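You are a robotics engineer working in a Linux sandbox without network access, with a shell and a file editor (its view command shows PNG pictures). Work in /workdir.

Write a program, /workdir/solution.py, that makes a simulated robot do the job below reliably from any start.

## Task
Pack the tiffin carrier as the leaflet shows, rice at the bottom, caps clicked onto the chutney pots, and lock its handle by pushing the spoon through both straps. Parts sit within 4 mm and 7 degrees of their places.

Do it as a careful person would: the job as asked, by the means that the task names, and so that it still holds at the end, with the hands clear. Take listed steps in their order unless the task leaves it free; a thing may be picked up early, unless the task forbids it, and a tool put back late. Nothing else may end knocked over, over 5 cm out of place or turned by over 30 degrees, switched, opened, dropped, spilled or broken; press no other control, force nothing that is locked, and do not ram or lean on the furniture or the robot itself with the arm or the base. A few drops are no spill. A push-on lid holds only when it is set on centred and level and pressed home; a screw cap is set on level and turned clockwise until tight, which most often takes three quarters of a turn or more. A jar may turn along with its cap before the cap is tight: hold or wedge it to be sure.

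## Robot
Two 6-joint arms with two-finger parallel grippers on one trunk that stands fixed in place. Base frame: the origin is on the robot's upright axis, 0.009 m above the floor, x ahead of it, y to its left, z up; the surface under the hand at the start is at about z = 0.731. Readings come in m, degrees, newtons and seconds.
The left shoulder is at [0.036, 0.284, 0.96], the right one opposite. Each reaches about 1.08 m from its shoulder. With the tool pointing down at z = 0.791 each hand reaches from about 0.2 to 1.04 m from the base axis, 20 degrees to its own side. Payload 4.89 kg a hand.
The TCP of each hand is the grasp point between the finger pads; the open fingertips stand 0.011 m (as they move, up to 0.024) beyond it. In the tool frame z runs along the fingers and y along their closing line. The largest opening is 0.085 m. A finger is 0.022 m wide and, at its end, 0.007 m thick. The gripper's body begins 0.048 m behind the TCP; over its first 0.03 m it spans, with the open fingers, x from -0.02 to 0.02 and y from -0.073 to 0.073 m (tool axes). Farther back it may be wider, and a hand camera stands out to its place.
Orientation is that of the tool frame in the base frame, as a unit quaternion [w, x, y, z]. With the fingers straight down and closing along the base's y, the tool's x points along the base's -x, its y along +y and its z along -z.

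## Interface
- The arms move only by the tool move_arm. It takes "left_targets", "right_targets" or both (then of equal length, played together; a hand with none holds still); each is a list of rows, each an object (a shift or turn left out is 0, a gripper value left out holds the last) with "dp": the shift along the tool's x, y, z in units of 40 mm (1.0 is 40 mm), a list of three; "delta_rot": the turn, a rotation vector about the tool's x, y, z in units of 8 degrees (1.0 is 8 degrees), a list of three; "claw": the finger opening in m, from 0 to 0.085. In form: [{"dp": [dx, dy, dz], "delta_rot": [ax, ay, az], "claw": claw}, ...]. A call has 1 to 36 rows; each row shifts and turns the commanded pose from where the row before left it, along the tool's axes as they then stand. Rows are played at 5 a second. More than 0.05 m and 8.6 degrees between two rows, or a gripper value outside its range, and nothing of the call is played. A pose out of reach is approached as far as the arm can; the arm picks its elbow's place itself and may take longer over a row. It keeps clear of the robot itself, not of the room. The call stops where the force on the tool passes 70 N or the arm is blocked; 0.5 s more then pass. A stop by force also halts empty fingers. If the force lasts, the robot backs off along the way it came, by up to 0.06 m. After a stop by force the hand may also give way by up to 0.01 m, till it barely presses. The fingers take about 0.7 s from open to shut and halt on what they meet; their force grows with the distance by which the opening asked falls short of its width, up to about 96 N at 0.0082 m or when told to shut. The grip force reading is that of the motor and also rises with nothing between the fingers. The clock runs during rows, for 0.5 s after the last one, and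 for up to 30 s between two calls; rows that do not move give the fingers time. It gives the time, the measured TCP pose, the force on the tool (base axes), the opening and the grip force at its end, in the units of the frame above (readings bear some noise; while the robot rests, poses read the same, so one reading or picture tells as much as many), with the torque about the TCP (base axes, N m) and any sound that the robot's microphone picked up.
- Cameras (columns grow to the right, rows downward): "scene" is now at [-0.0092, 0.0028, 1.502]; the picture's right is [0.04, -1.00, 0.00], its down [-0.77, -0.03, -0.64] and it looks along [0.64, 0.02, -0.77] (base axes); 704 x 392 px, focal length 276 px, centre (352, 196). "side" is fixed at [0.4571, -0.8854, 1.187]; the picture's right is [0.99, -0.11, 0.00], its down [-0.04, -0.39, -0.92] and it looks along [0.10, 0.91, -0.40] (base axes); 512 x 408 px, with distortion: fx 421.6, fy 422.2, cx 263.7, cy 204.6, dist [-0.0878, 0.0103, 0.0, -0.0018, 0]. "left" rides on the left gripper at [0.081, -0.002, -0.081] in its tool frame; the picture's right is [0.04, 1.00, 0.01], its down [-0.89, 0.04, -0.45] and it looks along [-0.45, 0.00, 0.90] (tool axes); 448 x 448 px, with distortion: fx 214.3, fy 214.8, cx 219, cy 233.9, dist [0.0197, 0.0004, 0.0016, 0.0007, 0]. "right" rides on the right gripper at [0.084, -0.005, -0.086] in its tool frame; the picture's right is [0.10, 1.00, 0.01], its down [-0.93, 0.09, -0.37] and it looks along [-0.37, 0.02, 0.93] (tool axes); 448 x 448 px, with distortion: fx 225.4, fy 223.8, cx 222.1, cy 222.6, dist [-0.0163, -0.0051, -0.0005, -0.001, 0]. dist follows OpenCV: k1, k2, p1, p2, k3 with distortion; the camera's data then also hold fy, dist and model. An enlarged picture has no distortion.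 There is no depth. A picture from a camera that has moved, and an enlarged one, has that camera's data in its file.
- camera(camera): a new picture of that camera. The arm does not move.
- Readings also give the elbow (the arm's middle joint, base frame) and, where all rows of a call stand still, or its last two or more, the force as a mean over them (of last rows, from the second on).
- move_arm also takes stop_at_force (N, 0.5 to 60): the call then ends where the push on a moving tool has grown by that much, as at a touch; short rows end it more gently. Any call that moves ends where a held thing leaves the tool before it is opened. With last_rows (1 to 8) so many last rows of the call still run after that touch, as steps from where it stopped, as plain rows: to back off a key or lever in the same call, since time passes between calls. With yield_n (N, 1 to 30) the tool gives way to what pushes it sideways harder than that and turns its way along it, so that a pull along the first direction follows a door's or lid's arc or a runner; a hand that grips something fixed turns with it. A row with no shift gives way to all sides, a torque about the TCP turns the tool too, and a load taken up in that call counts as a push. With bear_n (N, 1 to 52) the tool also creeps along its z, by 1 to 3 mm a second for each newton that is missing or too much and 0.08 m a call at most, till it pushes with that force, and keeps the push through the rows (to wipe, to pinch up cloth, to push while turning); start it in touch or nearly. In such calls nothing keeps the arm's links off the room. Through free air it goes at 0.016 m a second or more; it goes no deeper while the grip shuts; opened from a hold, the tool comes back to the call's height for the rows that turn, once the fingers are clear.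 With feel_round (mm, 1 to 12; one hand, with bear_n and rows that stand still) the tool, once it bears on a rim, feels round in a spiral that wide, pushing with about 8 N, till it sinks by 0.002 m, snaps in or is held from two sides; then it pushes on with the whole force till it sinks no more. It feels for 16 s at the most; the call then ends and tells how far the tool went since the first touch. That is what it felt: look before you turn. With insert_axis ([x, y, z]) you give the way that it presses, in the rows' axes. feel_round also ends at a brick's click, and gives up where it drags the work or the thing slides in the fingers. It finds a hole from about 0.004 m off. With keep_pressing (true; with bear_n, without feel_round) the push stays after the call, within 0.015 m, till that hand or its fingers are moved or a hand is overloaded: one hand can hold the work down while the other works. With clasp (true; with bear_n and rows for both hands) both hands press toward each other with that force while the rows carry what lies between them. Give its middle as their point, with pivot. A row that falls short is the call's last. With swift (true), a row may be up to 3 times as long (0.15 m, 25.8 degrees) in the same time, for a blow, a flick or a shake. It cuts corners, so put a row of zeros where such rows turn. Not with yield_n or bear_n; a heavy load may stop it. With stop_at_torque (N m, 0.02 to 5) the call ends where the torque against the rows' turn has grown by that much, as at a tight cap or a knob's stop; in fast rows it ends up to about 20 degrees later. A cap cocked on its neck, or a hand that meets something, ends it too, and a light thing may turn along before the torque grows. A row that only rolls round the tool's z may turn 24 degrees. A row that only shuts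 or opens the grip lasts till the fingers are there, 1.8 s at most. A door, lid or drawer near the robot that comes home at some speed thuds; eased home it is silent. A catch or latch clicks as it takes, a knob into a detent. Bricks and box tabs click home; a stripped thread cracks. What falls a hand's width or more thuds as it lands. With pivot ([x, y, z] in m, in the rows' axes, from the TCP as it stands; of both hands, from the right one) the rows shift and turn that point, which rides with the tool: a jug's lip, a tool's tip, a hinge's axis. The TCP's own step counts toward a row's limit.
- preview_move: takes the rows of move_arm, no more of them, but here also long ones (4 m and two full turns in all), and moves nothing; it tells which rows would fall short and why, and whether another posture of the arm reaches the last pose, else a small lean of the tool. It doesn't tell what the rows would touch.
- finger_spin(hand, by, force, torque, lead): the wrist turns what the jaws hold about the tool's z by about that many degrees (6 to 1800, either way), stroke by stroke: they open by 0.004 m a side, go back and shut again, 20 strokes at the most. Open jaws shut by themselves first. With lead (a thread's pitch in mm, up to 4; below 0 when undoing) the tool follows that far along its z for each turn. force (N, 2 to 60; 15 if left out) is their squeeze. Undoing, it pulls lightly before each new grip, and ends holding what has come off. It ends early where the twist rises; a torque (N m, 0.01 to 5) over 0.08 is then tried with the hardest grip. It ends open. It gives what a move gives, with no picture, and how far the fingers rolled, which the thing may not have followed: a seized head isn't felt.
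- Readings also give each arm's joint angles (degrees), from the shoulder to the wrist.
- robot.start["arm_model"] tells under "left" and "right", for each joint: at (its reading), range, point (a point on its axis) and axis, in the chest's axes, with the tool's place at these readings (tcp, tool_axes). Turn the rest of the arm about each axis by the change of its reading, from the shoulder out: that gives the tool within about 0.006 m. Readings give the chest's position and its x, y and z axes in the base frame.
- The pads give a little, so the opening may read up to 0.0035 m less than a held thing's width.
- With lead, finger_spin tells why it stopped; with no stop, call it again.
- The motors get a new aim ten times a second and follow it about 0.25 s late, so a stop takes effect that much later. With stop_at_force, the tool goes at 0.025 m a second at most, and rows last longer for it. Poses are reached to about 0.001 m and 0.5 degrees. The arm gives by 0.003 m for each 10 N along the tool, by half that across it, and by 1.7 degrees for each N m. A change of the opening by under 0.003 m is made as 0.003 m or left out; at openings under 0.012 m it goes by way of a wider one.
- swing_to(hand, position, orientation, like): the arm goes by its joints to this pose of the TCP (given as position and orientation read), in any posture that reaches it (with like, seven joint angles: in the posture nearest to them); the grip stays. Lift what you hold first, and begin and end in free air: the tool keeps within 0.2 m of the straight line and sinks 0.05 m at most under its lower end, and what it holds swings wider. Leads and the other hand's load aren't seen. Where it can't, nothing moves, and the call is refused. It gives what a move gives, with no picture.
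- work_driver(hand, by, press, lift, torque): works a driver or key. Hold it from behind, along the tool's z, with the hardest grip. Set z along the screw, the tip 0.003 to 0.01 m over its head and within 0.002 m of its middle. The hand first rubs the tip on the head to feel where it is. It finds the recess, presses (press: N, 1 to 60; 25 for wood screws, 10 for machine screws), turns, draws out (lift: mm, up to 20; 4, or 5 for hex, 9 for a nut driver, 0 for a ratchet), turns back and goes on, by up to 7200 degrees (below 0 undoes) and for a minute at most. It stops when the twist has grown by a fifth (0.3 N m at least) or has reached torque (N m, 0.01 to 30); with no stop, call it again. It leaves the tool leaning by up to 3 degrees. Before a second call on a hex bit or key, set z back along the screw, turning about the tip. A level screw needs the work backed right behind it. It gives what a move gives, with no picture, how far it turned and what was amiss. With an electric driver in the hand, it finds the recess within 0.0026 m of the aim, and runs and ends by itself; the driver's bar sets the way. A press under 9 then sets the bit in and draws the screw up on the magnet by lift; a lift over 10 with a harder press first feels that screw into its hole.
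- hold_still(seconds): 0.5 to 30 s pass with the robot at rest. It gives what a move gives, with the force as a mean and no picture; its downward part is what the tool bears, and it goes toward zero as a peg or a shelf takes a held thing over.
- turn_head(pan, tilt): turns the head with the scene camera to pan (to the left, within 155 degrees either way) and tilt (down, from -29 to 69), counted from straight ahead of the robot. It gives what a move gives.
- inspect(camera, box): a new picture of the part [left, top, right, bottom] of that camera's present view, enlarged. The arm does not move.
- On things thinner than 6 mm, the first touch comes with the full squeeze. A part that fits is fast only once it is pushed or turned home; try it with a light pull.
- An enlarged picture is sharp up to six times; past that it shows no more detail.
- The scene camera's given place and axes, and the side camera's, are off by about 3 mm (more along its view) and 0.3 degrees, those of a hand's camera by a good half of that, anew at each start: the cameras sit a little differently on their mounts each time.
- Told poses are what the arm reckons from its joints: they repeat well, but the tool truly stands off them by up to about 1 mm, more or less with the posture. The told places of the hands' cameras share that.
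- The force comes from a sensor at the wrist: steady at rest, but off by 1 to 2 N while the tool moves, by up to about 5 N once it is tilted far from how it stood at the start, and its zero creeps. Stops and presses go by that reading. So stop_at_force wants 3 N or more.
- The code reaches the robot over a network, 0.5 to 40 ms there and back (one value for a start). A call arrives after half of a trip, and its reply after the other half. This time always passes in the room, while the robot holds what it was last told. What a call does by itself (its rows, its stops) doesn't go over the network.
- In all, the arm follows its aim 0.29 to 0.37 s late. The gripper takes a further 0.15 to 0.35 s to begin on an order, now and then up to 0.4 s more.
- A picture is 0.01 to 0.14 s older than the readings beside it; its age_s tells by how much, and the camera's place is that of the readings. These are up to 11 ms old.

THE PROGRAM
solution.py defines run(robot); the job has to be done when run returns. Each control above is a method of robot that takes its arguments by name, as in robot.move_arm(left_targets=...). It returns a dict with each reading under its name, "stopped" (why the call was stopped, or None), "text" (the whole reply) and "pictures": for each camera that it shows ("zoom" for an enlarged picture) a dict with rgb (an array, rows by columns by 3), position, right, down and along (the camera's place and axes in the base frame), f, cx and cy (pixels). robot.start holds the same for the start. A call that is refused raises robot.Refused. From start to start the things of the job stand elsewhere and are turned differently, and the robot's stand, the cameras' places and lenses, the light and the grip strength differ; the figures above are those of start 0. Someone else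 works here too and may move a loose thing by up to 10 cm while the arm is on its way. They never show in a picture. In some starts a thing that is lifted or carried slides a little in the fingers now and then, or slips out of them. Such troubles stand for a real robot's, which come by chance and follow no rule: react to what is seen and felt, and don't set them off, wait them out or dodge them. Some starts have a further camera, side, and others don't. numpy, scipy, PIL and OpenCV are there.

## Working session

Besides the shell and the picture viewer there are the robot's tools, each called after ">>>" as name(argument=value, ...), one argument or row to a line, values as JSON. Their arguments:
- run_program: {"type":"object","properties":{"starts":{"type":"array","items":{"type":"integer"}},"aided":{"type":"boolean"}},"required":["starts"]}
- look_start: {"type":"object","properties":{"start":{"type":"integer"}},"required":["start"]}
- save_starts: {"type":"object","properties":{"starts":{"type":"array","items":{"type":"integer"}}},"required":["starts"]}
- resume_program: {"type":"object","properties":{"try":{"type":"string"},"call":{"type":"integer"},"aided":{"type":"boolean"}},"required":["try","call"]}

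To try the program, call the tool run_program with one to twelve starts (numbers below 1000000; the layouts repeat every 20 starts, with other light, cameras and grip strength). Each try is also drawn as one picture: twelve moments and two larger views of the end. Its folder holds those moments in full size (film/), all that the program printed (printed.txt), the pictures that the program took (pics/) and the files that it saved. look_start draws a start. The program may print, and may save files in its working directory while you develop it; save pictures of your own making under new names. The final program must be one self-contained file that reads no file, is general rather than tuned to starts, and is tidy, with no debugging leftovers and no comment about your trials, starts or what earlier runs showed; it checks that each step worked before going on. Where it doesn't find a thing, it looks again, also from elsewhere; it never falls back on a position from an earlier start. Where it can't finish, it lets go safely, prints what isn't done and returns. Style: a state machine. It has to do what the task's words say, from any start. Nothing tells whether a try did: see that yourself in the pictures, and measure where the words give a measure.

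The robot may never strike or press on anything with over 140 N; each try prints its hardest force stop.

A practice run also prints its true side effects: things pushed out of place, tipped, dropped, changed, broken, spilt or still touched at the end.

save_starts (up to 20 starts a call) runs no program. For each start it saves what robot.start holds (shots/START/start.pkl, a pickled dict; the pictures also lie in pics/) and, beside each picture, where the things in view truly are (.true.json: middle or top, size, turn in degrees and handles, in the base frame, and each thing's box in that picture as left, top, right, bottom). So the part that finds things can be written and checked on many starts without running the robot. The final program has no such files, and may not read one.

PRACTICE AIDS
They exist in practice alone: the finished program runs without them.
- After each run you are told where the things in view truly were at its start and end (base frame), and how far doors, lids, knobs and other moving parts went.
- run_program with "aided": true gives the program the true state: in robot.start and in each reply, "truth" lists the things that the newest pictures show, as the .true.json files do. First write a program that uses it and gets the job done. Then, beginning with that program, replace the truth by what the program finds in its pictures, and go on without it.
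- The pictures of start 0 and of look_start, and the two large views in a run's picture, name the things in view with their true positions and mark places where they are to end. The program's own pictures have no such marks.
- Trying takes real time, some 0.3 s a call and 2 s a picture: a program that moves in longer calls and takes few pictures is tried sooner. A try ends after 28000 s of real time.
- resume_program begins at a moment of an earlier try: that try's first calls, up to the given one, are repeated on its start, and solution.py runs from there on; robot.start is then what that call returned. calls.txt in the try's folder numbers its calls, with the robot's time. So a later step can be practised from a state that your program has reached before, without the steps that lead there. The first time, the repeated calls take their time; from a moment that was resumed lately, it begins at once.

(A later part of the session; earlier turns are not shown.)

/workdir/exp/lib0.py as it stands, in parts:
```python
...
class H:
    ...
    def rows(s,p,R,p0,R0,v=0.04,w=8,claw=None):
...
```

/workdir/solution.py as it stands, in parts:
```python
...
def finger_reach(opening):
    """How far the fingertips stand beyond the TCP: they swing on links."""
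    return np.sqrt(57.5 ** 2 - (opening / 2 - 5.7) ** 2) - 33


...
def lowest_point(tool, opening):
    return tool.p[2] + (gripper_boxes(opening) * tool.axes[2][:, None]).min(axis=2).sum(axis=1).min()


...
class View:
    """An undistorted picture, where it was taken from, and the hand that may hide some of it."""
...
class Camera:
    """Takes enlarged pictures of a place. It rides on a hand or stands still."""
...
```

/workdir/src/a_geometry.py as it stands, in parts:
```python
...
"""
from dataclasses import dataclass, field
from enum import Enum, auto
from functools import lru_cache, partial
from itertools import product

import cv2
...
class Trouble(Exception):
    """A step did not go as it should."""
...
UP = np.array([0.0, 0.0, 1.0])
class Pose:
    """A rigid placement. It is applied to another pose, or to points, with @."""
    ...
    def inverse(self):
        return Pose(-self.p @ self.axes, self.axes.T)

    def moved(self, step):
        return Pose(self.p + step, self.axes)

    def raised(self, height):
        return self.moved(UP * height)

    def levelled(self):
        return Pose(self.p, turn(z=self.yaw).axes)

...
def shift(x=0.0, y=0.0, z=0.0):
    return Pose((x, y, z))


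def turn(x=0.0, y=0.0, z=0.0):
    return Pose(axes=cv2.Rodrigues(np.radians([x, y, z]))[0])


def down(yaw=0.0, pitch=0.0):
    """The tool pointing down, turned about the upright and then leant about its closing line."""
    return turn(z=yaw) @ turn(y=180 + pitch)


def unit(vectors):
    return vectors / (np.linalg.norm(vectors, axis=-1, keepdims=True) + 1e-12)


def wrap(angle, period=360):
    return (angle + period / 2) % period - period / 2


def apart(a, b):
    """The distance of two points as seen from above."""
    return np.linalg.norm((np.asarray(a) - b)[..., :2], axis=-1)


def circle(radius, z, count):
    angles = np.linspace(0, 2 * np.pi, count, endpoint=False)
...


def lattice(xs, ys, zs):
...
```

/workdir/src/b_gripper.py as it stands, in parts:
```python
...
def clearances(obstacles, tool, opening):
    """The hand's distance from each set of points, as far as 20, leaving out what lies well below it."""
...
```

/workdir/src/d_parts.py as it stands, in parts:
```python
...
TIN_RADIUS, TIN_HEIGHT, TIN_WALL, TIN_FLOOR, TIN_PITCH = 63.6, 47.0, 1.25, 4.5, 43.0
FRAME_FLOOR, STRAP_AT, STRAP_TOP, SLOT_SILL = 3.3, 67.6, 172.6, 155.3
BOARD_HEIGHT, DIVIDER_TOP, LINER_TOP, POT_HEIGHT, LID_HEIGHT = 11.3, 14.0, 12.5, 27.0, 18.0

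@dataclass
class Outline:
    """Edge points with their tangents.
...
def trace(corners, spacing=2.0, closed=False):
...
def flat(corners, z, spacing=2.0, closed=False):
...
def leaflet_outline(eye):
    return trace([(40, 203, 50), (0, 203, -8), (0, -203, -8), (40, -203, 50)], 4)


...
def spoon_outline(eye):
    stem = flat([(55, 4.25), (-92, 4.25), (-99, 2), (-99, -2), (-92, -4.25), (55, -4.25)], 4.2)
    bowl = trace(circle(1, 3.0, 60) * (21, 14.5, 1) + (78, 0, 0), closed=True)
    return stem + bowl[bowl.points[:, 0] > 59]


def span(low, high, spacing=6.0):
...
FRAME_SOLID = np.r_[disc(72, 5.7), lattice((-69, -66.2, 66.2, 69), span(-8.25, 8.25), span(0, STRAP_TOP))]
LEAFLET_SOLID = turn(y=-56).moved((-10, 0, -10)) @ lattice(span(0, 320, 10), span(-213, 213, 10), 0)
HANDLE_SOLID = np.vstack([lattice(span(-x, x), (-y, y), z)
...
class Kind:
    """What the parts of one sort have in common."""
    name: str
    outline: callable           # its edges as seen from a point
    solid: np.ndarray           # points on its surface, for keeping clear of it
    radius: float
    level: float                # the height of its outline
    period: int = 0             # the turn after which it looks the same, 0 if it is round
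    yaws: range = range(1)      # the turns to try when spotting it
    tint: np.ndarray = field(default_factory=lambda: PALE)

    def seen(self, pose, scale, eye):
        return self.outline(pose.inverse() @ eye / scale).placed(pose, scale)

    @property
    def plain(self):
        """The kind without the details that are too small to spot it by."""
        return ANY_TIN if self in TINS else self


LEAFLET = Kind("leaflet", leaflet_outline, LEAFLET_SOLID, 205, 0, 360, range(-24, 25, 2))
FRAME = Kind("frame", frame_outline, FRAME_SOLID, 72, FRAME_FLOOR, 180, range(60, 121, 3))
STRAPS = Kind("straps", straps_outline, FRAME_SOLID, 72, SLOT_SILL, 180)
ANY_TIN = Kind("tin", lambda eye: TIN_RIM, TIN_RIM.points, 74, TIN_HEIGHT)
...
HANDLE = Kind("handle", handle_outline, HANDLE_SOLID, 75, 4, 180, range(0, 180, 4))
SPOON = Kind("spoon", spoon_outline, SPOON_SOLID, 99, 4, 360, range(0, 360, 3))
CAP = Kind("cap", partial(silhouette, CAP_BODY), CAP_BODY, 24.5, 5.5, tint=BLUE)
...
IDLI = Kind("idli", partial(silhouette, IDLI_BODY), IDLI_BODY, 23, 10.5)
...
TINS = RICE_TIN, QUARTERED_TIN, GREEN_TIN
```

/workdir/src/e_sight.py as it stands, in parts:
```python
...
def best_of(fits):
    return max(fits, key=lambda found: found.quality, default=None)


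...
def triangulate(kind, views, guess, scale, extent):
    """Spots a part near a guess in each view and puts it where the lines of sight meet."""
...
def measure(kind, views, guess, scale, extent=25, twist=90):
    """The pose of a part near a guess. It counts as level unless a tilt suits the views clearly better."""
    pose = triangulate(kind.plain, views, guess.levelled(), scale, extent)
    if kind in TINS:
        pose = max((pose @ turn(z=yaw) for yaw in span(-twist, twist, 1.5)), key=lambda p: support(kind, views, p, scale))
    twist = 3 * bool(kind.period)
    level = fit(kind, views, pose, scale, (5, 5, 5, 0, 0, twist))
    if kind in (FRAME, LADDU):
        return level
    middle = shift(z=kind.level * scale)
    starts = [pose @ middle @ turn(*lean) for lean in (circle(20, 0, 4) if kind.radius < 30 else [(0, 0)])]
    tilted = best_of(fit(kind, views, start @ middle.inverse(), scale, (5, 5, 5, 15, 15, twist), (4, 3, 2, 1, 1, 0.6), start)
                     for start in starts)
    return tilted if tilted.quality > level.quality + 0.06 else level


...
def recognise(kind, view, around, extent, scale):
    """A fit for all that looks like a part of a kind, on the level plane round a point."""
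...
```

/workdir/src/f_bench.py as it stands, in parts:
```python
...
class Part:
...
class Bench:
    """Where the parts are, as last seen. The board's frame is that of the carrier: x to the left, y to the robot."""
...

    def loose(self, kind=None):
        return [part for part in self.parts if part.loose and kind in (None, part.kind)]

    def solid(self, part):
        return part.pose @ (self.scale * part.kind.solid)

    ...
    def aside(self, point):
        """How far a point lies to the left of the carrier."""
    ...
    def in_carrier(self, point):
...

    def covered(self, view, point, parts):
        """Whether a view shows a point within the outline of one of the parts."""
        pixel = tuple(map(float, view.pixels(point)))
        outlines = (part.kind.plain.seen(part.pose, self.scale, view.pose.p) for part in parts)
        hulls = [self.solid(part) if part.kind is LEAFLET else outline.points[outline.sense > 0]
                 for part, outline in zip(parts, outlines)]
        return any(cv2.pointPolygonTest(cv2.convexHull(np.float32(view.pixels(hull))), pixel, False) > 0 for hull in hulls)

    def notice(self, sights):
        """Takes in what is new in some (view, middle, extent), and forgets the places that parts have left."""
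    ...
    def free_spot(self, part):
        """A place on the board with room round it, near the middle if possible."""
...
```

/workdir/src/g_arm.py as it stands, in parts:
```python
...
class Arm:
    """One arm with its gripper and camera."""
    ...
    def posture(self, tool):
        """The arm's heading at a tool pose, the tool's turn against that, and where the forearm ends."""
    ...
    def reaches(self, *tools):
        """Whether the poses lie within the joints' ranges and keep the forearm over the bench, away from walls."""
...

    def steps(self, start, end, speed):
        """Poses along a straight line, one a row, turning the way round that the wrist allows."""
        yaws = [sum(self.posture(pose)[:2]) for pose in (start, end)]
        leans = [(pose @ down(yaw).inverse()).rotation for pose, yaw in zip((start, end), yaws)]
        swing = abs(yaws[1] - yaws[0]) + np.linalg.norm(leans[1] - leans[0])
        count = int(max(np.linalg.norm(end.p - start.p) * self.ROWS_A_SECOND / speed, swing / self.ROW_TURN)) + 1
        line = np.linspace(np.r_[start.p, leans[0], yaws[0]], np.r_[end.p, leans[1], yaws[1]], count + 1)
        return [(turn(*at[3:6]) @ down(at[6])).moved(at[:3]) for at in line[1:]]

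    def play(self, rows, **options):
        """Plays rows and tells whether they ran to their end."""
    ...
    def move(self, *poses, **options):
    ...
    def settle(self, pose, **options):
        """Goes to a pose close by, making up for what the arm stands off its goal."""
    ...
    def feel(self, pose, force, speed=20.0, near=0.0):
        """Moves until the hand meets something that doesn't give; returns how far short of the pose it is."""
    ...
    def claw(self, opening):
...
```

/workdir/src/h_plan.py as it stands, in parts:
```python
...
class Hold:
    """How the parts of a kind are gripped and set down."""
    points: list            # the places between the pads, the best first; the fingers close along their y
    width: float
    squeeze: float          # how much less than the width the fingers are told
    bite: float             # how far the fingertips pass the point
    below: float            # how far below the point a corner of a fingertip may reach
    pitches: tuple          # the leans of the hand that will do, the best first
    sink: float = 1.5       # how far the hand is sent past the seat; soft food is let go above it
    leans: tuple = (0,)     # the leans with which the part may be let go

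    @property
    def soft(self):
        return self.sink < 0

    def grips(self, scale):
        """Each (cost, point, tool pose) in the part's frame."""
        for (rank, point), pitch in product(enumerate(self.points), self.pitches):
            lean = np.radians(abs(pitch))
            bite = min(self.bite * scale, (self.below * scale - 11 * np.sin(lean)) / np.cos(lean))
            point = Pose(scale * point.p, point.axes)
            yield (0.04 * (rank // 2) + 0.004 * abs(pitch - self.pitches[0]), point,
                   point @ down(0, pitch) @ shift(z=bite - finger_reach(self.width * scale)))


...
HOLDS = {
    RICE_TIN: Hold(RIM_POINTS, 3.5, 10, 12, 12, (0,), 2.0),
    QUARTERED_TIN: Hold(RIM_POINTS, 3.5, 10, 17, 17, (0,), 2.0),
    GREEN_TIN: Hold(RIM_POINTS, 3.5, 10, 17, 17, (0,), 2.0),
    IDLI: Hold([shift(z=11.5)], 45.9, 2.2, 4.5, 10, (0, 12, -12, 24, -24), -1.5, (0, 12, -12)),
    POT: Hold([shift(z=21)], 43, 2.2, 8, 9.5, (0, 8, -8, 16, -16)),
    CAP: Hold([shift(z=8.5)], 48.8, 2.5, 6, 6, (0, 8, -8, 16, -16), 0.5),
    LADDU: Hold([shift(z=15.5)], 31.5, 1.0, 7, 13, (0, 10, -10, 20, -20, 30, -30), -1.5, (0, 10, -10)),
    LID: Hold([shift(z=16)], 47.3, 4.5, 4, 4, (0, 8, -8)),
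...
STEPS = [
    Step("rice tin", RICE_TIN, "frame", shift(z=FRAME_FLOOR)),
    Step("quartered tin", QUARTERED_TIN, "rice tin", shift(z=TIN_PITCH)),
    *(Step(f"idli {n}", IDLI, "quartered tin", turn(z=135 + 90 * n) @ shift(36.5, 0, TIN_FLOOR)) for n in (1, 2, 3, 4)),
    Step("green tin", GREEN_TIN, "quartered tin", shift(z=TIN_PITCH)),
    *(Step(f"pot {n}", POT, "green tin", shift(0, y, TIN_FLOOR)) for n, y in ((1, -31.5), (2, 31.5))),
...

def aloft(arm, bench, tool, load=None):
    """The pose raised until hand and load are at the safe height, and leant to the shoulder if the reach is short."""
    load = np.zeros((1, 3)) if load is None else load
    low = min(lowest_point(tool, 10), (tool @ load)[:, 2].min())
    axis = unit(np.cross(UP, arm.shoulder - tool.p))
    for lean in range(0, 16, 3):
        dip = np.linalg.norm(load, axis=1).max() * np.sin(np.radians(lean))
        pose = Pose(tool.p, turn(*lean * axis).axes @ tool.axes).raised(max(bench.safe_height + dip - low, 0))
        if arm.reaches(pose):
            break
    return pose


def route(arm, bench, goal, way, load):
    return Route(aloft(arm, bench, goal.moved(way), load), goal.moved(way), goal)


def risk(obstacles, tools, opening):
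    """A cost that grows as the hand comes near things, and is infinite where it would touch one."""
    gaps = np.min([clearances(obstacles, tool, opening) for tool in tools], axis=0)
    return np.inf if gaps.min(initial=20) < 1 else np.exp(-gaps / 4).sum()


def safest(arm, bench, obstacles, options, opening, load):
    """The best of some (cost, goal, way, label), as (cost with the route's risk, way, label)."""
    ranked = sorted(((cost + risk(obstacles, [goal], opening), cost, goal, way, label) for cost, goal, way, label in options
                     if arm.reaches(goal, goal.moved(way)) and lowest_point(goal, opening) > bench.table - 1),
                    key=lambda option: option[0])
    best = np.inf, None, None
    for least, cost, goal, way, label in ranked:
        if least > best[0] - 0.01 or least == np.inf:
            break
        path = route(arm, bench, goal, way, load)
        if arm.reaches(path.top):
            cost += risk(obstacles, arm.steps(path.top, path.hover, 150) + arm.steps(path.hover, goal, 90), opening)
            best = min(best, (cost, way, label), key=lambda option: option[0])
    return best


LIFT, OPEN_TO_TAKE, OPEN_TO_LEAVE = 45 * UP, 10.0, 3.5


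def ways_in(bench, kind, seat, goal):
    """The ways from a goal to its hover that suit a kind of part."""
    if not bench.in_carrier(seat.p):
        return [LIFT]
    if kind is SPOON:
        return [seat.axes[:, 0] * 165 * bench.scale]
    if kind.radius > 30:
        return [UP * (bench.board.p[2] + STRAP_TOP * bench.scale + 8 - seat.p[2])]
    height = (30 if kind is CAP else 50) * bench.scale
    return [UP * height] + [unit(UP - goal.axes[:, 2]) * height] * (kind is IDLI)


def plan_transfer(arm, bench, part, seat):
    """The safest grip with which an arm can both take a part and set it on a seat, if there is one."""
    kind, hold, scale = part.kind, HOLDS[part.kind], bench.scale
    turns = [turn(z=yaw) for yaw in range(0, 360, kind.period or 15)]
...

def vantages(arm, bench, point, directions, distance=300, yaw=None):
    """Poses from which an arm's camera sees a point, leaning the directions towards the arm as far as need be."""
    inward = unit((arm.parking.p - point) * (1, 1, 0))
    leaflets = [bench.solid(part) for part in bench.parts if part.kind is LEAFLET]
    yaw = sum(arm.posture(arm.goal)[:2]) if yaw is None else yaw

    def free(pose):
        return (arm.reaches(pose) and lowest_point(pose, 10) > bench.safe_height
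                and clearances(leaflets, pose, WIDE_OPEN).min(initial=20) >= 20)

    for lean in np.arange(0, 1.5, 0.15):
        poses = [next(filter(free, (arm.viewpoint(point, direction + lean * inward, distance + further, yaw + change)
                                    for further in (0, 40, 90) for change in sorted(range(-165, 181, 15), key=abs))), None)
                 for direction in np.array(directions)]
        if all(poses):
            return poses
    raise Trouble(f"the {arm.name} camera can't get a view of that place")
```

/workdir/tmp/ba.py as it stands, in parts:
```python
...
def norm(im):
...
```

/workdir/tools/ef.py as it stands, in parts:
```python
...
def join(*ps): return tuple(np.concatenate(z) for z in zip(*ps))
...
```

```bash
cd /workdir && ls runs/017_start0/pics | sed -n '7,22p' | tr '\n' ' '; python - <<'E'
s=open('src/d_parts.py').read()
s=s.replace("trace([(40, 203, 50), (0, 203, -8), (0, -203, -8), (40, -203, 50)], 4)","trace([(40, 209, 50), (0, 209, -8), (0, -209, -8), (40, -209, 50)], 4)")
s=s.replace("span(-213, 213, 10)","span(-218, 218, 10)").replace("LEAFLET_SOLID, 205,","LEAFLET_SOLID, 209,")
s=s.replace('''    stem = flat([(55, 4.25), (-92, 4.25), (-99, 2), (-99, -2), (-92, -4.25), (55, -4.25)], 4.2)
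''','''    stem = flat([(55, 4.25), (-90, 4.25)], 4.2, 3) + flat([(-90, -4.25), (55, -4.25)], 4.2, 3)
    tip = flat([(-90, 4.25), (-99, 2), (-99, -2), (-90, -4.25)], 4.2, 0.4)
''').replace("return stem + bowl[","return stem + tip + bowl[")
open('src/d_parts.py','w').write(s)

s=open('src/f_bench.py').read()
s=s.replace("return part.pose @ (self.scale * part.kind.solid)","return part.pose @ (part.kind.solid * (1 if part.kind is LEAFLET else self.scale))")
s=s.replace('''    def loose(self''','''    def anchor(self, frame_pose, scale):
        """Takes a better measurement of the frame, and carries the other parts along."""
        for part in self.parts:
            part.pose = Pose(frame_pose.p + (part.pose.p - self.board.p) * scale / self.scale, part.pose.axes)
        self.board = self.frame.pose = frame_pose
        self.scale = scale

    def loose(self''',1)
open('src/f_bench.py','w').write(s)

s=open('src/h_plan.py').read()
a=s.index("@dataclass\nclass Route"); b=s.index("def aloft"); c=s.index("def route("); d=s.index("def vantages")
s=s[:a]+'''LIFT, OPEN_TO_TAKE = 45 * UP, 10.0


@dataclass
class Visit:
    """A way for the hand to a goal: freely down to the hover, by feel from there on."""
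    cost: float
    goal: Pose
    way: np.ndarray         # from the goal to the hover
    rest: Pose = None       # where the part then is

    @property
    def hover(self):
        return self.goal.moved(self.way)


def cheapest(choices):
    return min((choice for choice in choices if choice and choice.cost < np.inf), key=attrgetter("cost"), default=None)


'''+s[b:c]+'''def risk(obstacles, tools, opening):
    """A cost that grows as the hand comes near things, and is infinite where it would touch one."""
    gaps = np.min([clearances(obstacles, tool, opening) for tool in tools], axis=0)
    return np.inf if gaps.min(initial=20) < 1 else np.exp(-gaps / 4).sum()


def safest(arm, bench, part, visits, opening, load=None):
    """The visit that costs least once its risk and the wrist's turn are counted in, if any can be made."""
    obstacles, twist = bench.obstacles(visits[0].goal.p, part), arm.posture(arm.goal)[1]
    visits = [replace(visit, cost=visit.cost + 0.0004 * abs(arm.posture(visit.goal)[1] - twist)) for visit in visits
              if arm.reaches(visit.goal, visit.hover) and lowest_point(visit.goal, opening) > bench.table - 1]
    bounds = [visit.cost + risk(obstacles, [visit.goal], opening) for visit in visits]
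    best = None
    for index in np.argsort(bounds):
        if bounds[index] >= (best.cost - 0.01 if best else np.inf):
            break
        visit = visits[index]
        top = aloft(arm, bench, visit.hover, load)
        if arm.reaches(top):
            path = arm.steps(top, visit.hover, 150) + arm.steps(visit.hover, visit.goal, 90)
            best = cheapest([best, replace(visit, cost=visit.cost + risk(obstacles, path, opening))])
    return best


def ways_in(bench, kind, seat, goal):
    """The ways from a goal to its hover that suit a kind of part."""
    if not bench.in_carrier(seat.p):
        return [LIFT]
    if kind is SPOON:
        return [seat.axes[:, 0] * 160 * bench.scale]
    if not kind.small:
        return [UP * (bench.board.p[2] + STRAP_TOP * bench.scale + 8 - seat.p[2])]
    height = (30 if kind is CAP else 50) * bench.scale
    return [UP * height] + [unit(UP - goal.axes[:, 2]) * height] * (kind is IDLI)


def plan_release(arm, bench, part, seat, grip):
    """The safest way to set a part on a seat, given the tool's pose in the part's frame."""
    kind, hold, scale = part.kind, HOLDS[part.kind], bench.scale
    pivot, visits = Pose(UP * kind.level * scale, grip.axes), []
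    for lean in hold.leans:
        leant = pivot @ turn(y=lean) @ pivot.inverse()
        height = -hold.sink
        if hold.soft:
            filling = (DIVIDER_TOP if kind is IDLI else LINER_TOP) - TIN_FLOOR if bench.in_carrier(seat.p) else 0
            height = max(height + 0.15 * abs(lean), filling * scale + 2.2 - lowest_point(leant @ grip, hold.width * scale))
        for yaw in range(0, 360, kind.period or 15):
            rest = seat.raised(height) @ turn(z=yaw) @ leant
            visits += [Visit(0.006 * abs(lean), rest @ grip, way, rest) for way in ways_in(bench, kind, seat, rest @ grip)]
    return safest(arm, bench, part, visits, hold.width * scale + hold.play, grip.inverse() @ (scale * kind.solid))


def plan_take(arm, bench, part, seat):
    """The safest way to take a part so that it can then be set on a seat."""
    kind, hold, scale = part.kind, HOLDS[part.kind], bench.scale
    best = None
    for cost, grip in hold.grips(scale):
        if best and cost >= best.cost:
            continue
        visits = [Visit(cost, part.pose @ turn(z=yaw) @ grip, LIFT) for yaw in range(0, 360, kind.period or 15)]
        take = safest(arm, bench, part, visits, hold.width * scale + OPEN_TO_TAKE, grip.inverse() @ (scale * kind.solid))
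        release = take and take is cheapest([best, take]) and plan_release(arm, bench, part, seat, grip)
        if release:
            best = cheapest([best, replace(take, cost=take.cost + release.cost)])
    return best


PRESS_OPENING = 12.0


def plan_press(arm, bench, cap):
    """The safest way to bring the fingertips, or their lower edge if the hand leans, onto the middle of a cap."""
    top = cap.pose.levelled().raised(11 * bench.scale)
    visits = [Visit(0.02 * abs(pitch), top @ down(yaw, pitch) @ shift(11 * np.sign(pitch), 0, -finger_reach(PRESS_OPENING)),
                    20 * UP) for yaw, pitch in product(range(0, 360, 15), (0, 10, -10))]
    return safest(arm, bench, cap, visits, PRESS_OPENING)


'''+s[d:]
s=s.replace('''    leans: tuple = (0,)     # the leans with which the part may be let go
''','''    play: float = 10.0      # how far the fingers open to let go
    leans: tuple = (0,)     # the leans with which the part may be let go
''')
s=s.replace("-1.5, (0, 12","-1.5, 3.0, (0, 12").replace("-1.5, (0, 10","-1.5, 3.0, (0, 10").replace("16, -16)),","16, -16), 1.5, 3.5),").replace("16, -16), 0.5)","16, -16), 0.5, 3.5)")
s=s.replace('"""Each (cost, point, tool pose) in the part\'s frame."""','"""Each (cost, tool pose in the part\'s frame)."""').replace("self.pitches[0]), point,\n","self.pitches[0]),\n")
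open('src/h_plan.py','w').write(s)

s=open('src/d_parts.py').read()
s=s.replace('''    @property
    def plain''','''    @property
    def small(self):
        return self.radius < 30

    @property
    def plain''')
open('src/d_parts.py','w').write(s)
s=open('src/e_sight.py').read()
s=s.replace("kind.radius < 30","kind.small").replace("key=lambda found: found.quality",'key=attrgetter("quality")')
open('src/e_sight.py','w').write(s)
s=open('src/a_geometry.py').read()
s=s.replace("dataclass, field","dataclass, field, replace").replace("from itertools import product","from itertools import product\nfrom operator import attrgetter")
open('src/a_geometry.py','w').write(s)
E
cat > src/i_job.py <<'E'


# ----------------------------------------------------------------------------------------------------- the job

class State(Enum):
    SURVEY = auto()
    CALIBRATE = auto()
    CHOOSE = auto()
    SEARCH = auto()
    LOOK = auto()
    PLAN = auto()
    TAKE = auto()
    AIM = auto()
    PLACE = auto()
    PRESS = auto()
    CHECK = auto()
    RECOVER = auto()
    FINISH = auto()


SURFACE_GUESS = 740.0
TROUBLES_A_STEP = 8
CALIBRATION_VIEWS = [((0, 0, 1), 270, 0), ((-0.5, 0, 1), 290, 0), ((0, -0.5, 1), 300, -90), ((0.35, 0, 1), 290, -45),
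                     ((0, 0.5, 1), 300, 0), ((-0.2, 0, 1), 280, 90), ((0, 0, 1), 430, 45)]


class Packer:
    """The state machine. Each state is the method of its name, which returns the next state or raises Trouble."""

    def __init__(self, robot):
        self.robot = robot
        self.head = Camera(robot, "scene")
        self.arms = [Arm(robot, "left"), Arm(robot, "right")]
        self.arm = self.arms[0]
        self.bench = None
        self.packed = {}        # the parts in place, by the name of their step
        self.troubles = 0       # in the present step
        self.part = None        # the part at work,
        self.seat = None        # where it is going,
        self.visit = None       # how the hand gets to it or to its seat,
        self.held = None        # and its pose in the tool frame while it is gripped
        self.way_out = []       # the poses that lead the hand back to the safe height

    def run(self):
        state = State.SURVEY
        while state:
            try:
                state = getattr(self, state.name.lower())()
            except (Trouble, self.robot.Refused) as trouble:
                print(f"{self.step.name if self.step else 'end'}: {trouble}")
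                self.troubles += 1
                state = state is not State.FINISH and (State.RECOVER if self.troubles < TROUBLES_A_STEP else State.FINISH)
        undone = [step.name for step in STEPS if step.name not in self.packed]
        print("Not done: " + ", ".join(undone) if undone else "The tiffin carrier is packed and locked.")

    # ---- states

    def survey(self):
        """Finds the frame, the leaflet and the loose parts roughly, from afar."""
        for arm in self.arms:
            arm.move(arm.parking)
        for eye, y in product([self.head] + self.arms, (0, 250, -250)):
            sights = [(eye.view(middle, 180), middle, (170, 200)) for middle in lattice((520, 800), y, SURFACE_GUESS)]
            frame = best_of(find for sight, scale in product(sights, span(0.9, 1.16, 0.02))
                            for find in recognise(FRAME, *sight, scale))
            if frame:
                break
        else:
            raise Trouble("the frame is nowhere to be seen")
        self.bench = bench = Bench(frame.pose, frame.scale)
        behind = bench.board @ (0, -170, 0)
        leaflet = best_of(recognise(LEAFLET, self.head.view(behind, 230), behind, (100, 170), 1.0))
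        bench.parts.append(Part(LEAFLET, leaflet.pose if leaflet else Pose(behind), loose=False))
        self.move_in()
        bench.notice(self.head_sights())
        return State.CALIBRATE

    def calibrate(self):
        """Learns how each hand's camera sits, and the size of the parts, from views round a tin."""
        bench, scales, frame_views = self.bench, [], []
        for arm in self.arms:
            self.use(arm)
            tins = [part for part in bench.loose() if part.kind in TINS]
            if not tins:
                raise Trouble("no tin is to be seen")
            tin = min(tins, key=lambda part: apart(part.pose.p, arm.shoulder))
            views = [self.views(self.middle(tin), 95, [direction], distance, yaw)[0]
                     for direction, distance, yaw in CALIBRATION_VIEWS]
            found = fit(ANY_TIN, views, triangulate(ANY_TIN, views, tin.pose, bench.scale, 30), bench.scale,
                        (8, 8, 8, 0, 0, 0, 0.03, 2, 2, 2, 0.2, 0.2, 0.2), (6, 4, 3, 2, 1, 0.6, 0.6))
            if found.quality < 0.5:
                raise Trouble(f"the views of the {arm.name} camera don't agree")
            arm.camera.correction = arm.camera.correction @ found.correction
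            scales.append(found.scale)
            bench.anchor(Pose((*bench.board.p[:2], found.pose.p[2]), bench.board.axes), np.mean(scales))
            frame_views += self.stereo(bench.board.p + 60 * UP, 130)
        found = measure(FRAME, frame_views, bench.board, bench.scale, 30)
        if found.quality < 0.4:
            raise Trouble("the frame isn't where it seemed to be")
        bench.anchor(found.pose, bench.scale)
        self.move_in()
        self.packed["frame"] = bench.frame
        return State.CHOOSE

    def choose(self):
        if not self.step:
            return State.FINISH
        parts = self.bench.loose(self.step.kind)
        if not parts:
            return State.SEARCH
        self.part = min(parts, key=lambda part: (not self.bench.in_carrier(part.pose.p), part.tries))
        self.part.tries += 1
        return State.LOOK

    def search(self):
        """Looks for a missing part with the head's camera, then with the hands' cameras all over the bench."""
        bench = self.bench
        self.travel(self.arm.parking)
        bench.notice(self.head_sights())
        for x, y in product((400, 150, -150, -400), (-150, 30, 210)):
            if bench.loose(self.step.kind):
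                break
            self.use(self.arms[x < 0])
            middle = bench.board @ (x, y, 0)
            bench.notice([(self.views(middle, 200, [UP], 400)[0], middle, (140, 170))])
        if not bench.loose(self.step.kind):
            raise Trouble("it is nowhere to be seen")
        return State.CHOOSE

    def look(self):
        """Measures the part and its neighbours."""
        bench, part = self.bench, self.part
        self.use(self.arms[bool(bench.aside(part.pose.p) < 0) or part.kind is SPOON])
        views = self.stereo(self.middle(part), part.kind.radius / 2 + 100)
        bench.notice([(view, np.r_[part.pose.p[:2], bench.board.p[2]], (120, 120)) for view in views])
        for other in bench.loose():
            if apart(other.pose.p, part.pose.p) < other.kind.radius / 2 + part.kind.radius / 2 + 85:
                found = measure(other.kind, views, other.pose, bench.scale)
                if found.quality > 0.45 and bench.vacant(found.pose.p, other):
                    other.pose = found.pose
                elif other is part:
                    bench.parts.remove(part)
        if part not in bench.parts:
            raise Trouble("it isn't where it was last seen")
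        return State.PLAN

    def plan(self):
        """Chooses hand and grip. A part that no grip gets to its seat goes to a free spot first."""
        bench, part = self.bench, self.part
        arms = [arm for arm in self.arms if arm.side * bench.aside(part.pose.p) > -200]
        for self.seat in (self.true_seat(), bench.free_spot(part)):
            visits = [plan_take(arm, bench, part, self.seat) for arm in arms]
            for arm, visit in zip(arms, visits):
                if visit and arm is not self.arm:
                    visit.cost += 0.15
            self.visit = cheapest(visits)
            if self.visit:
                self.use(next(arm for arm, visit in zip(arms, visits) if visit is self.visit))
                return State.TAKE
        raise Trouble("no hand can get at it")

    def take(self):
        arm, part, scale = self.arm, self.part, self.bench.scale
        grip = part.pose.inverse() @ self.visit.goal
        self.approach(self.visit, grip.inverse() @ (scale * part.kind.solid), HOLDS[part.kind].width * scale + OPEN_TO_TAKE)
        view = arm.view(self.middle(part), part.kind.radius * scale + 15)
        found = fit(part.kind, [view], part.pose, scale, (1, 1, 1, 0, 0, 0.5 * bool(part.kind.period)))
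        if found.quality < 0.4:
            raise Trouble("it has moved")
        part.pose = found.pose
        goal = part.pose @ grip
        arm.settle(goal.moved(0.7 * LIFT))
        if arm.feel(goal, 4, speed=12, near=3) > 3:
            raise Trouble("the fingers met something")
        self.close_on(HOLDS[part.kind])
        self.held = grip.inverse()
        arm.move(self.way_out.pop(0), speed=50)
        self.measure_load()
        self.withdraw()
        return State.AIM

    def aim(self):
        """Measures the seat with the hand turned as it will be there, so that the camera's errors cancel."""
        arm, bench = self.arm, self.bench
        self.plan_release()
        if bench.in_carrier(self.seat.p):
            base = self.packed[self.step.base]
            base = Part(STRAPS, base.pose) if self.part.kind is HANDLE else base
            tool = Pose(axes=self.visit.goal.axes)
            ahead, views = np.arcsin(tool.axes[2, 0]) / 2 + 0.05, []
            for side in (0.25, -0.25):
                back = tool @ unit(np.array([np.sin(ahead), side, -np.cos(ahead)]))
                pose = tool.moved(self.middle(base) + 200 * back) @ Pose(-arm.camera.mount.p)
                pose = pose.moved(back * (aloft(arm, bench, pose, self.load).p[2] - pose.p[2]) / back[2])
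                self.travel(arm.drawn_in(aloft(arm, bench, pose, self.load)), rest=2)
                views.append(arm.view(self.middle(base), 125 if base.kind is FRAME else base.kind.radius * 1.2 + 20))
            self.remeasure(base, views)
            self.seat = self.true_seat()
        self.measure_load()
        self.plan_release()
        return State.PLACE

    def place(self):
        arm, hold = self.arm, HOLDS[self.part.kind]
        self.approach(self.visit, self.load)
        arm.settle(self.visit.hover)
        self.land(self.visit, 5.0 if hold.soft else 4.0)
        self.part.pose = self.seat
        arm.claw(hold.width * self.bench.scale + hold.play)
        self.held = None
        self.withdraw()
        if not self.bench.in_carrier(self.seat.p):
            raise Trouble("it was set aside for a better grip")
        return State.CHECK

    def check(self):
        """Looks whether the part sits where the leaflet has it."""
        part, scale = self.part, self.bench.scale
        views = self.stereo(self.middle(part), part.kind.radius * scale + 30, spread=0.15)
        found = measure(part.kind, views, self.seat, scale, 12, twist=6)
        if found.quality < 0.3:
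            raise Trouble("it isn't to be seen in its place")
        part.pose = found.pose
        error = self.seat.inverse() @ found.pose
        if np.linalg.norm(error.p) > 4 or error.tilt > (7 if part.kind.small else 2):
            raise Trouble("it doesn't sit right")
        return State.PRESS if part.kind is CAP else self.tick_off()

    def press(self):
        """Presses a cap with the fingertips, harder and harder, until it clicks."""
        for arm in sorted(self.arms, key=lambda arm: arm is not self.arm):
            if visit := plan_press(arm, self.bench, self.part):
                break
        else:
            raise Trouble("no hand can press it")
        self.use(arm)
        self.approach(visit, None, PRESS_OPENING)
        arm.feel(visit.goal.raised(-4), 3, speed=7, near=8)
        for force in (20, 35, 52):
            if not any(arm.clicked for arm in self.arms):
                arm.play([{}] * 10, bear_n=force)
        arm.goal = Pose(arm.pose.p, arm.goal.axes)
        self.withdraw()
        if not any(arm.clicked for arm in self.arms):
            raise Trouble("it didn't click")
        return self.tick_off()

    def recover(self):
        """Brings the hand back to the safe height, and goes on with the part or looks for it anew."""
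        self.get_clear()
        if not self.packed:
            return State.SURVEY
        if not self.held:
            return State.CHOOSE
        if self.troubles % 3 == 0:
            self.seat = self.bench.free_spot(self.part)
        return State.AIM

    def finish(self):
        """Sets down what is still held, and takes the hand away."""
        self.get_clear()
        if self.held:
            self.seat = self.bench.free_spot(self.part)
            self.plan_release()
            self.approach(self.visit, self.load)
            self.arm.feel(self.visit.goal, 4, speed=10, near=5)
            self.arm.claw(self.arm.opening + OPEN_TO_TAKE)
            self.held = None
            self.withdraw()
        self.travel(self.arm.parking)

    # ---- what is being done

    @property
    def step(self):
        return next((step for step in STEPS if step.name not in self.packed), None)

    @property
    def load(self):
        return self.held @ (self.bench.scale * self.part.kind.solid)

    def middle(self, part):
        return part.pose @ (UP * part.kind.level * self.bench.scale)

    def true_seat(self):
        seat = self.step.seat
        return self.packed[self.step.base].pose.levelled() @ Pose(seat.p * self.bench.scale, seat.axes)

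    def tick_off(self):
        self.part.loose = False
        self.packed[self.step.name] = self.part
        self.troubles = 0
        for arm in self.arms:
            arm.clicked = False
        return State.CHOOSE

    # ---- seeing

    def head_sights(self):
        middles = self.bench.board @ lattice((370, 0, -370), (-130, 170), 0)
        return [(self.head.view(middle, 180), middle, (170, 210)) for middle in middles]

    def views(self, point, radius, directions, distance=300, yaw=None):
        views = []
        for pose in vantages(self.arm, self.bench, point, directions, distance, yaw):
            self.travel(pose, rest=2)
            views.append(self.arm.view(point, radius))
        return views

    def stereo(self, point, radius, spread=0.28):
        """Two views from above, past the carrier's sides."""
        outward = self.bench.board.axes[:, 0] if self.bench.in_carrier(point) else point - self.bench.board.p
        across = spread * unit(np.cross(UP, outward))
        return self.views(point, radius, [UP + across, UP - across], 260)

    def remeasure(self, part, views):
        """Brings the pose of a part of the carrier up to date: the stack shifts a little as it grows."""
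        scale = self.bench.scale
        guess = part.pose if part.kind is STRAPS else triangulate(part.kind.plain, views, part.pose, scale, 12)
        found = fit(part.kind, views, guess.levelled(), scale, (3, 3, 3, 0, 0, 1.5 * bool(part.kind.period)))
        if found.quality < 0.3:
            raise Trouble(f"the {part.kind.name} isn't to be seen in its place")
        part.pose = found.pose
        frame = self.bench.frame
        if part.kind in TINS:
            found = fit(STRAPS, views, Pose((*part.pose.p[:2], frame.pose.p[2]), part.pose.axes), scale, (2, 1, 1, 0, 0, 1))
        if part.kind in (*TINS, STRAPS) and found.quality > 0.3:
            frame.pose = found.pose

    def measure_load(self):
        """Makes sure that the part is still in the fingers, and sees how it sits there."""
        arm, kind, scale = self.arm, self.part.kind, self.bench.scale
        if not self.still_holds():
            raise Trouble("it slipped out of the fingers")
        pose = arm.pose @ self.held
        views = [arm.view(pose @ (UP * kind.level * scale), 1.3 * kind.radius * scale + 5)]
        tilt = 0 if HOLDS[kind].soft else 1.5
        found = fit(kind, views, pose, scale, (1, 1, 1, tilt, tilt, 2 * bool(kind.period)), (5, 3, 2, 1, 1, 0.6),
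                    Pose(arm.pose @ (0, 0, 18), pose.axes))
        if found.quality > 0.4:
            self.held = arm.pose.inverse() @ found.pose

    # ---- moving

    def move_in(self):
        """Tells the arms where the bench is, and parks them beside the carrier."""
        for arm in self.arms:
            arm.board = self.bench.board
            beside = self.bench.board @ (330 * arm.side, self.bench.board.p[0] - 420, 440)
            arm.parking = down().moved(beside)
            arm.move(arm.parking)

    def use(self, arm):
        if arm is not self.arm:
            self.travel(self.arm.parking)
            self.arm = arm

    def travel(self, pose, **options):
        self.arm.move(pose, speed=140 if self.held else 200, **options)

    def approach(self, visit, load, opening=None):
        top = aloft(self.arm, self.bench, visit.hover, load)
        self.travel(top, opening=opening)
        self.way_out = [top]
        self.arm.move(visit.hover, speed=100, rest=2)
        self.way_out = [visit.hover, top]

    def withdraw(self):
        while self.way_out:
            self.arm.move(self.way_out[0], speed=50 if len(self.way_out) > 1 else 120)
            self.way_out.pop(0)

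    def close_on(self, hold):
        """Closes in two goes, as fast fingers dent. Soft food is squeezed only until it pushes back."""
        width = hold.width * self.bench.scale
        for tighter in (0, 0.4, 0.8, 1.2):
            opening = width - hold.squeeze - tighter
            if width > 12:
                self.arm.claw(max(opening + 3.6, width + 1.3))
            self.arm.claw(opening)
            if self.arm.squeeze > 3 and abs(self.arm.opening - width) < 4 and self.arm.opening > 1.5:
                return
            if not hold.soft:
                break
        self.arm.claw(width + OPEN_TO_TAKE)
        raise Trouble("the fingers didn't get hold of it")

    def still_holds(self):
        hold = HOLDS[self.part.kind]
        return self.arm.squeeze > 1.2 and self.arm.opening > max(hold.width * self.bench.scale - 4.2, 1.5)

    def land(self, visit, near):
        """Feels the way into the seat. Where the part catches on an edge, tries again a little to the side."""
        back = unit(visit.way)
        across = unit(np.cross(back, (1, 0, 0)))
        goals = [visit.goal.moved(x * across + y * np.cross(back, across))
                 for x, y, _ in np.r_[circle(0, 0, 1), circle(1.3, 0, 4), circle(2.4, 0, 8)]]
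        for goal, following in zip(goals, goals[1:] + goals[:1]):
            short = self.arm.feel(goal, 4, speed=7, near=near)
            if short < near:
                return
            self.arm.move(goal.moved((short + 3) * back), following.moved((short + 3) * back), speed=20)
        raise Trouble("it doesn't go into its place")

    def get_clear(self):
        if self.held and not self.still_holds():
            fallen = (self.arm.pose @ self.held).levelled()
            level = self.true_seat() if self.bench.in_carrier(fallen.p) else self.bench.board
            self.part.pose = fallen.raised(level.p[2] - fallen.p[2])
            self.held = None
            self.arm.claw(HOLDS[self.part.kind].width * self.bench.scale + HOLDS[self.part.kind].play)
        self.withdraw()


def run(robot):
    Packer(robot).run()
E
python - <<'E'
s=open('/workdir/src/g_arm.py').read()
s=s.replace('''    def steps(self''','''    def drawn_in(self, pose):
        """The pose, moved level towards the parking place until it is within reach."""
        inward = unit((self.parking.p - pose.p) * (1, 1, 0))
        return next((pose.moved(way * inward) for way in range(0, 200, 10) if self.reaches(pose.moved(way * inward))), pose)

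    def steps(self''')
open('/workdir/src/g_arm.py','w').write(s)
s=open('/workdir/src/f_bench.py').read()
s=s.replace('''    def covered(self''','''    def vacant(self, point, part):
        """Whether a part can be at a point: not under the table, and not in the place of its like."""
        return point[2] > self.table - 6 and not any(
            other.kind is part.kind and apart(other.pose.p, point) < part.kind.radius for other in self.parts if other is not part)

    def covered(self''')
open('/workdir/src/f_bench.py','w').write(s)
E
cat > dev/log.py <<'E'


# ---- development wrapper (never part of the final file)
import pickle, time, traceback, sys
LOG, FITS, TRACE = [], [], []
np.set_printoptions(precision=1, suppress=True, linewidth=200)
TRUTH = {}
NAMES = {"rice tin": "rice", "quartered tin": "quartered", "green tin": "green", "pot": "chutney", "straps": "frame", "tin": " tin"}


def say(*a):
    TRACE.append("%4d " % (len(LOG) - 1) + " ".join(str(x) for x in a))


def slim(reply):
    out = dict(reply)
    out["pictures"] = {k: dict(p, rgb=cv2.imencode(".jpg", p["rgb"][..., ::-1], [1, 97, cv2.IMWRITE_JPEG_SAMPLING_FACTOR, cv2.IMWRITE_JPEG_SAMPLING_FACTOR_444])[1]) for k, p in reply.get("pictures", {}).items()}
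    return out


class Tap:
    def __init__(self, robot):
        self._robot, self.start, self.Refused = robot, robot.start, robot.Refused
        LOG.append(("start", {}, slim(robot.start)))

    def __getattr__(self, name):
        def call(**kw):
            try:
                reply = getattr(self._robot, name)(**kw)
            except self.Refused as e:
                LOG.append((name, kw, {"refused": str(e)})); say("REFUSED", e)
                raise
            LOG.append((name, kw, slim(reply)))
            if reply.get("pictures"): TRUTH["now"] = reply.get("truth") or []
            if name == "move_arm":
                h = "left" if "left_targets" in kw else "right"; rows = kw[h + "_targets"]
                extra = [l[:110] for l in reply["text"].split("\n") if "heard" in l or "reach" in l]
                if reply["stopped"] or extra or "dp" not in rows[0] or "stop_at_force" in kw and len(rows) < 36:
                    say("   ", h[0], {k: v for k, v in kw.items() if "targets" not in k} or "", "claw %.1f" % (1000 * rows[0]["claw"]) if "claw" in rows[0] else "", 1000 * np.array(reply[h + "_position"]), "F", reply[h + "_force"], "w %.1f g %.1f" % (1000 * reply[h + "_gripper_width"], reply[h + "_grip_force"]),
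                        ("TOUCH" if "as much as was asked" in reply["stopped"] else reply["stopped"][:200]) if reply["stopped"] else "", extra or "")
            return reply
        return call


def versus(kind, pose, scale):
    ts = [t for t in TRUTH.get("now", []) if NAMES.get(kind.name, kind.name) in t["name"] and t["size"][0] < .26]
    if not ts: return ""
    t = min(ts, key=lambda t: np.linalg.norm(1000 * np.array(t["centre"]) - pose @ (0, 0, 500 * t["size"][2])))
    d = pose @ (0, 0, 500 * t["size"][2]) - 1000 * np.array(t["centre"])
    return "| err %s yaw %s tilt* %s" % (d, "%.1f" % wrap(pose.yaw - t["yaw"], 180) if kind.period else "-", t["tilt"])


_vi = View.__init__
def _view_init(self, picture, correction, tool=None, opening=None):
    _vi(self, picture, correction, tool, opening)
    self.info = (len(LOG) - 1, (correction.p, correction.axes), tool and (tool.p, tool.axes), opening)
View.__init__ = _view_init


def _spy(f):
    def g(kind, views, guess, scale, *a, **k):
        r = f(kind, views, guess, scale, *a, **k)
        who = sys._getframe(1).f_code.co_name
        if hasattr(Packer, who):
            FITS.append(dict(who=who, kind=kind.name, views=[v.info for v in views], guess=(guess.p, guess.axes), pose=(r.pose.p, r.pose.axes), scale=r.scale, quality=r.quality, truth=TRUTH.get("now")))
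            say("  #%d" % (len(FITS) - 1), who, kind.name, "q %.2f" % r.quality, r.pose.p, "d", r.pose.p - guess.p, "yaw %.1f tilt %.1f" % (r.pose.yaw, r.pose.tilt), "s %.4f" % r.scale if r.scale != scale else "", versus(kind, r.pose, scale))
        return r
    return g
fit, measure = _spy(fit), _spy(measure)


def _state(name):
    f = getattr(Packer, name)
    def g(self):
        t = time.process_time()
        if name != "choose": say(name.upper(), self.step and self.step.name, self.arm.name if name in ("take", "look") else "")
        try:
            return f(self)
        except Trouble as e:
            say("!! TROUBLE", e); raise
        finally:
            if name in ("plan", "aim") and self.visit:
                g_ = self.visit.goal
                say("    cost %.2f" % self.visit.cost, g_.p, "yaw %.0f pitch %.1f roll %.1f" % ((g_ @ turn(y=180)).yaw, np.degrees(np.arcsin(g_.axes[2, 0])), np.degrees(np.arcsin(g_.axes[2, 1]))), "way", self.visit.way, "cpu %.1f" % (time.process_time() - t))
            if name in ("survey", "search") and self.bench: say("    parts", len(self.bench.loose()))
    setattr(Packer, name, g)
for _s in State: _state(_s.name.lower())

_run = run


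def run(robot):
    t0 = time.time()
    try:
        _run(Tap(robot))
    except Exception:
        say(traceback.format_exc()); print(traceback.format_exc()[-600:])
    finally:
        pickle.dump((LOG, FITS), open("log.pkl", "wb"))
        open("trace.txt", "w").write("\n".join(TRACE) + "\n")
        print("real %.0f s, cpu %.0f s, calls %d" % (time.time() - t0, time.process_time(), len(LOG)))
E
cat > tools/build.sh <<'E'
#!/bin/bash
# tools/build.sh [dev]
cd /workdir; cat src/*.py > solution.py
[ "$1" = dev ] && cat dev/log.py >> solution.py
python -c "import ast;ast.parse(open('/workdir/solution.py').read())" && python -c "import solution" && wc -l solution.py
E
chmod +x tools/build.sh; tools/build.sh dev; python -m pyflakes solution.py 2>&1 | head
```

```text
000_side.json 000_side.png 001_left.json 001_left.png 002_right.json 002_right.png 003_scene.json 003_scene.png 006_zoom.json 006_zoom.png 007_zoom.json 007_zoom.png 008_zoom.json 008_zoom.png 009_zoom.json 009_zoom.png 1545 solution.py
python3.13: No module named pyflakes
```

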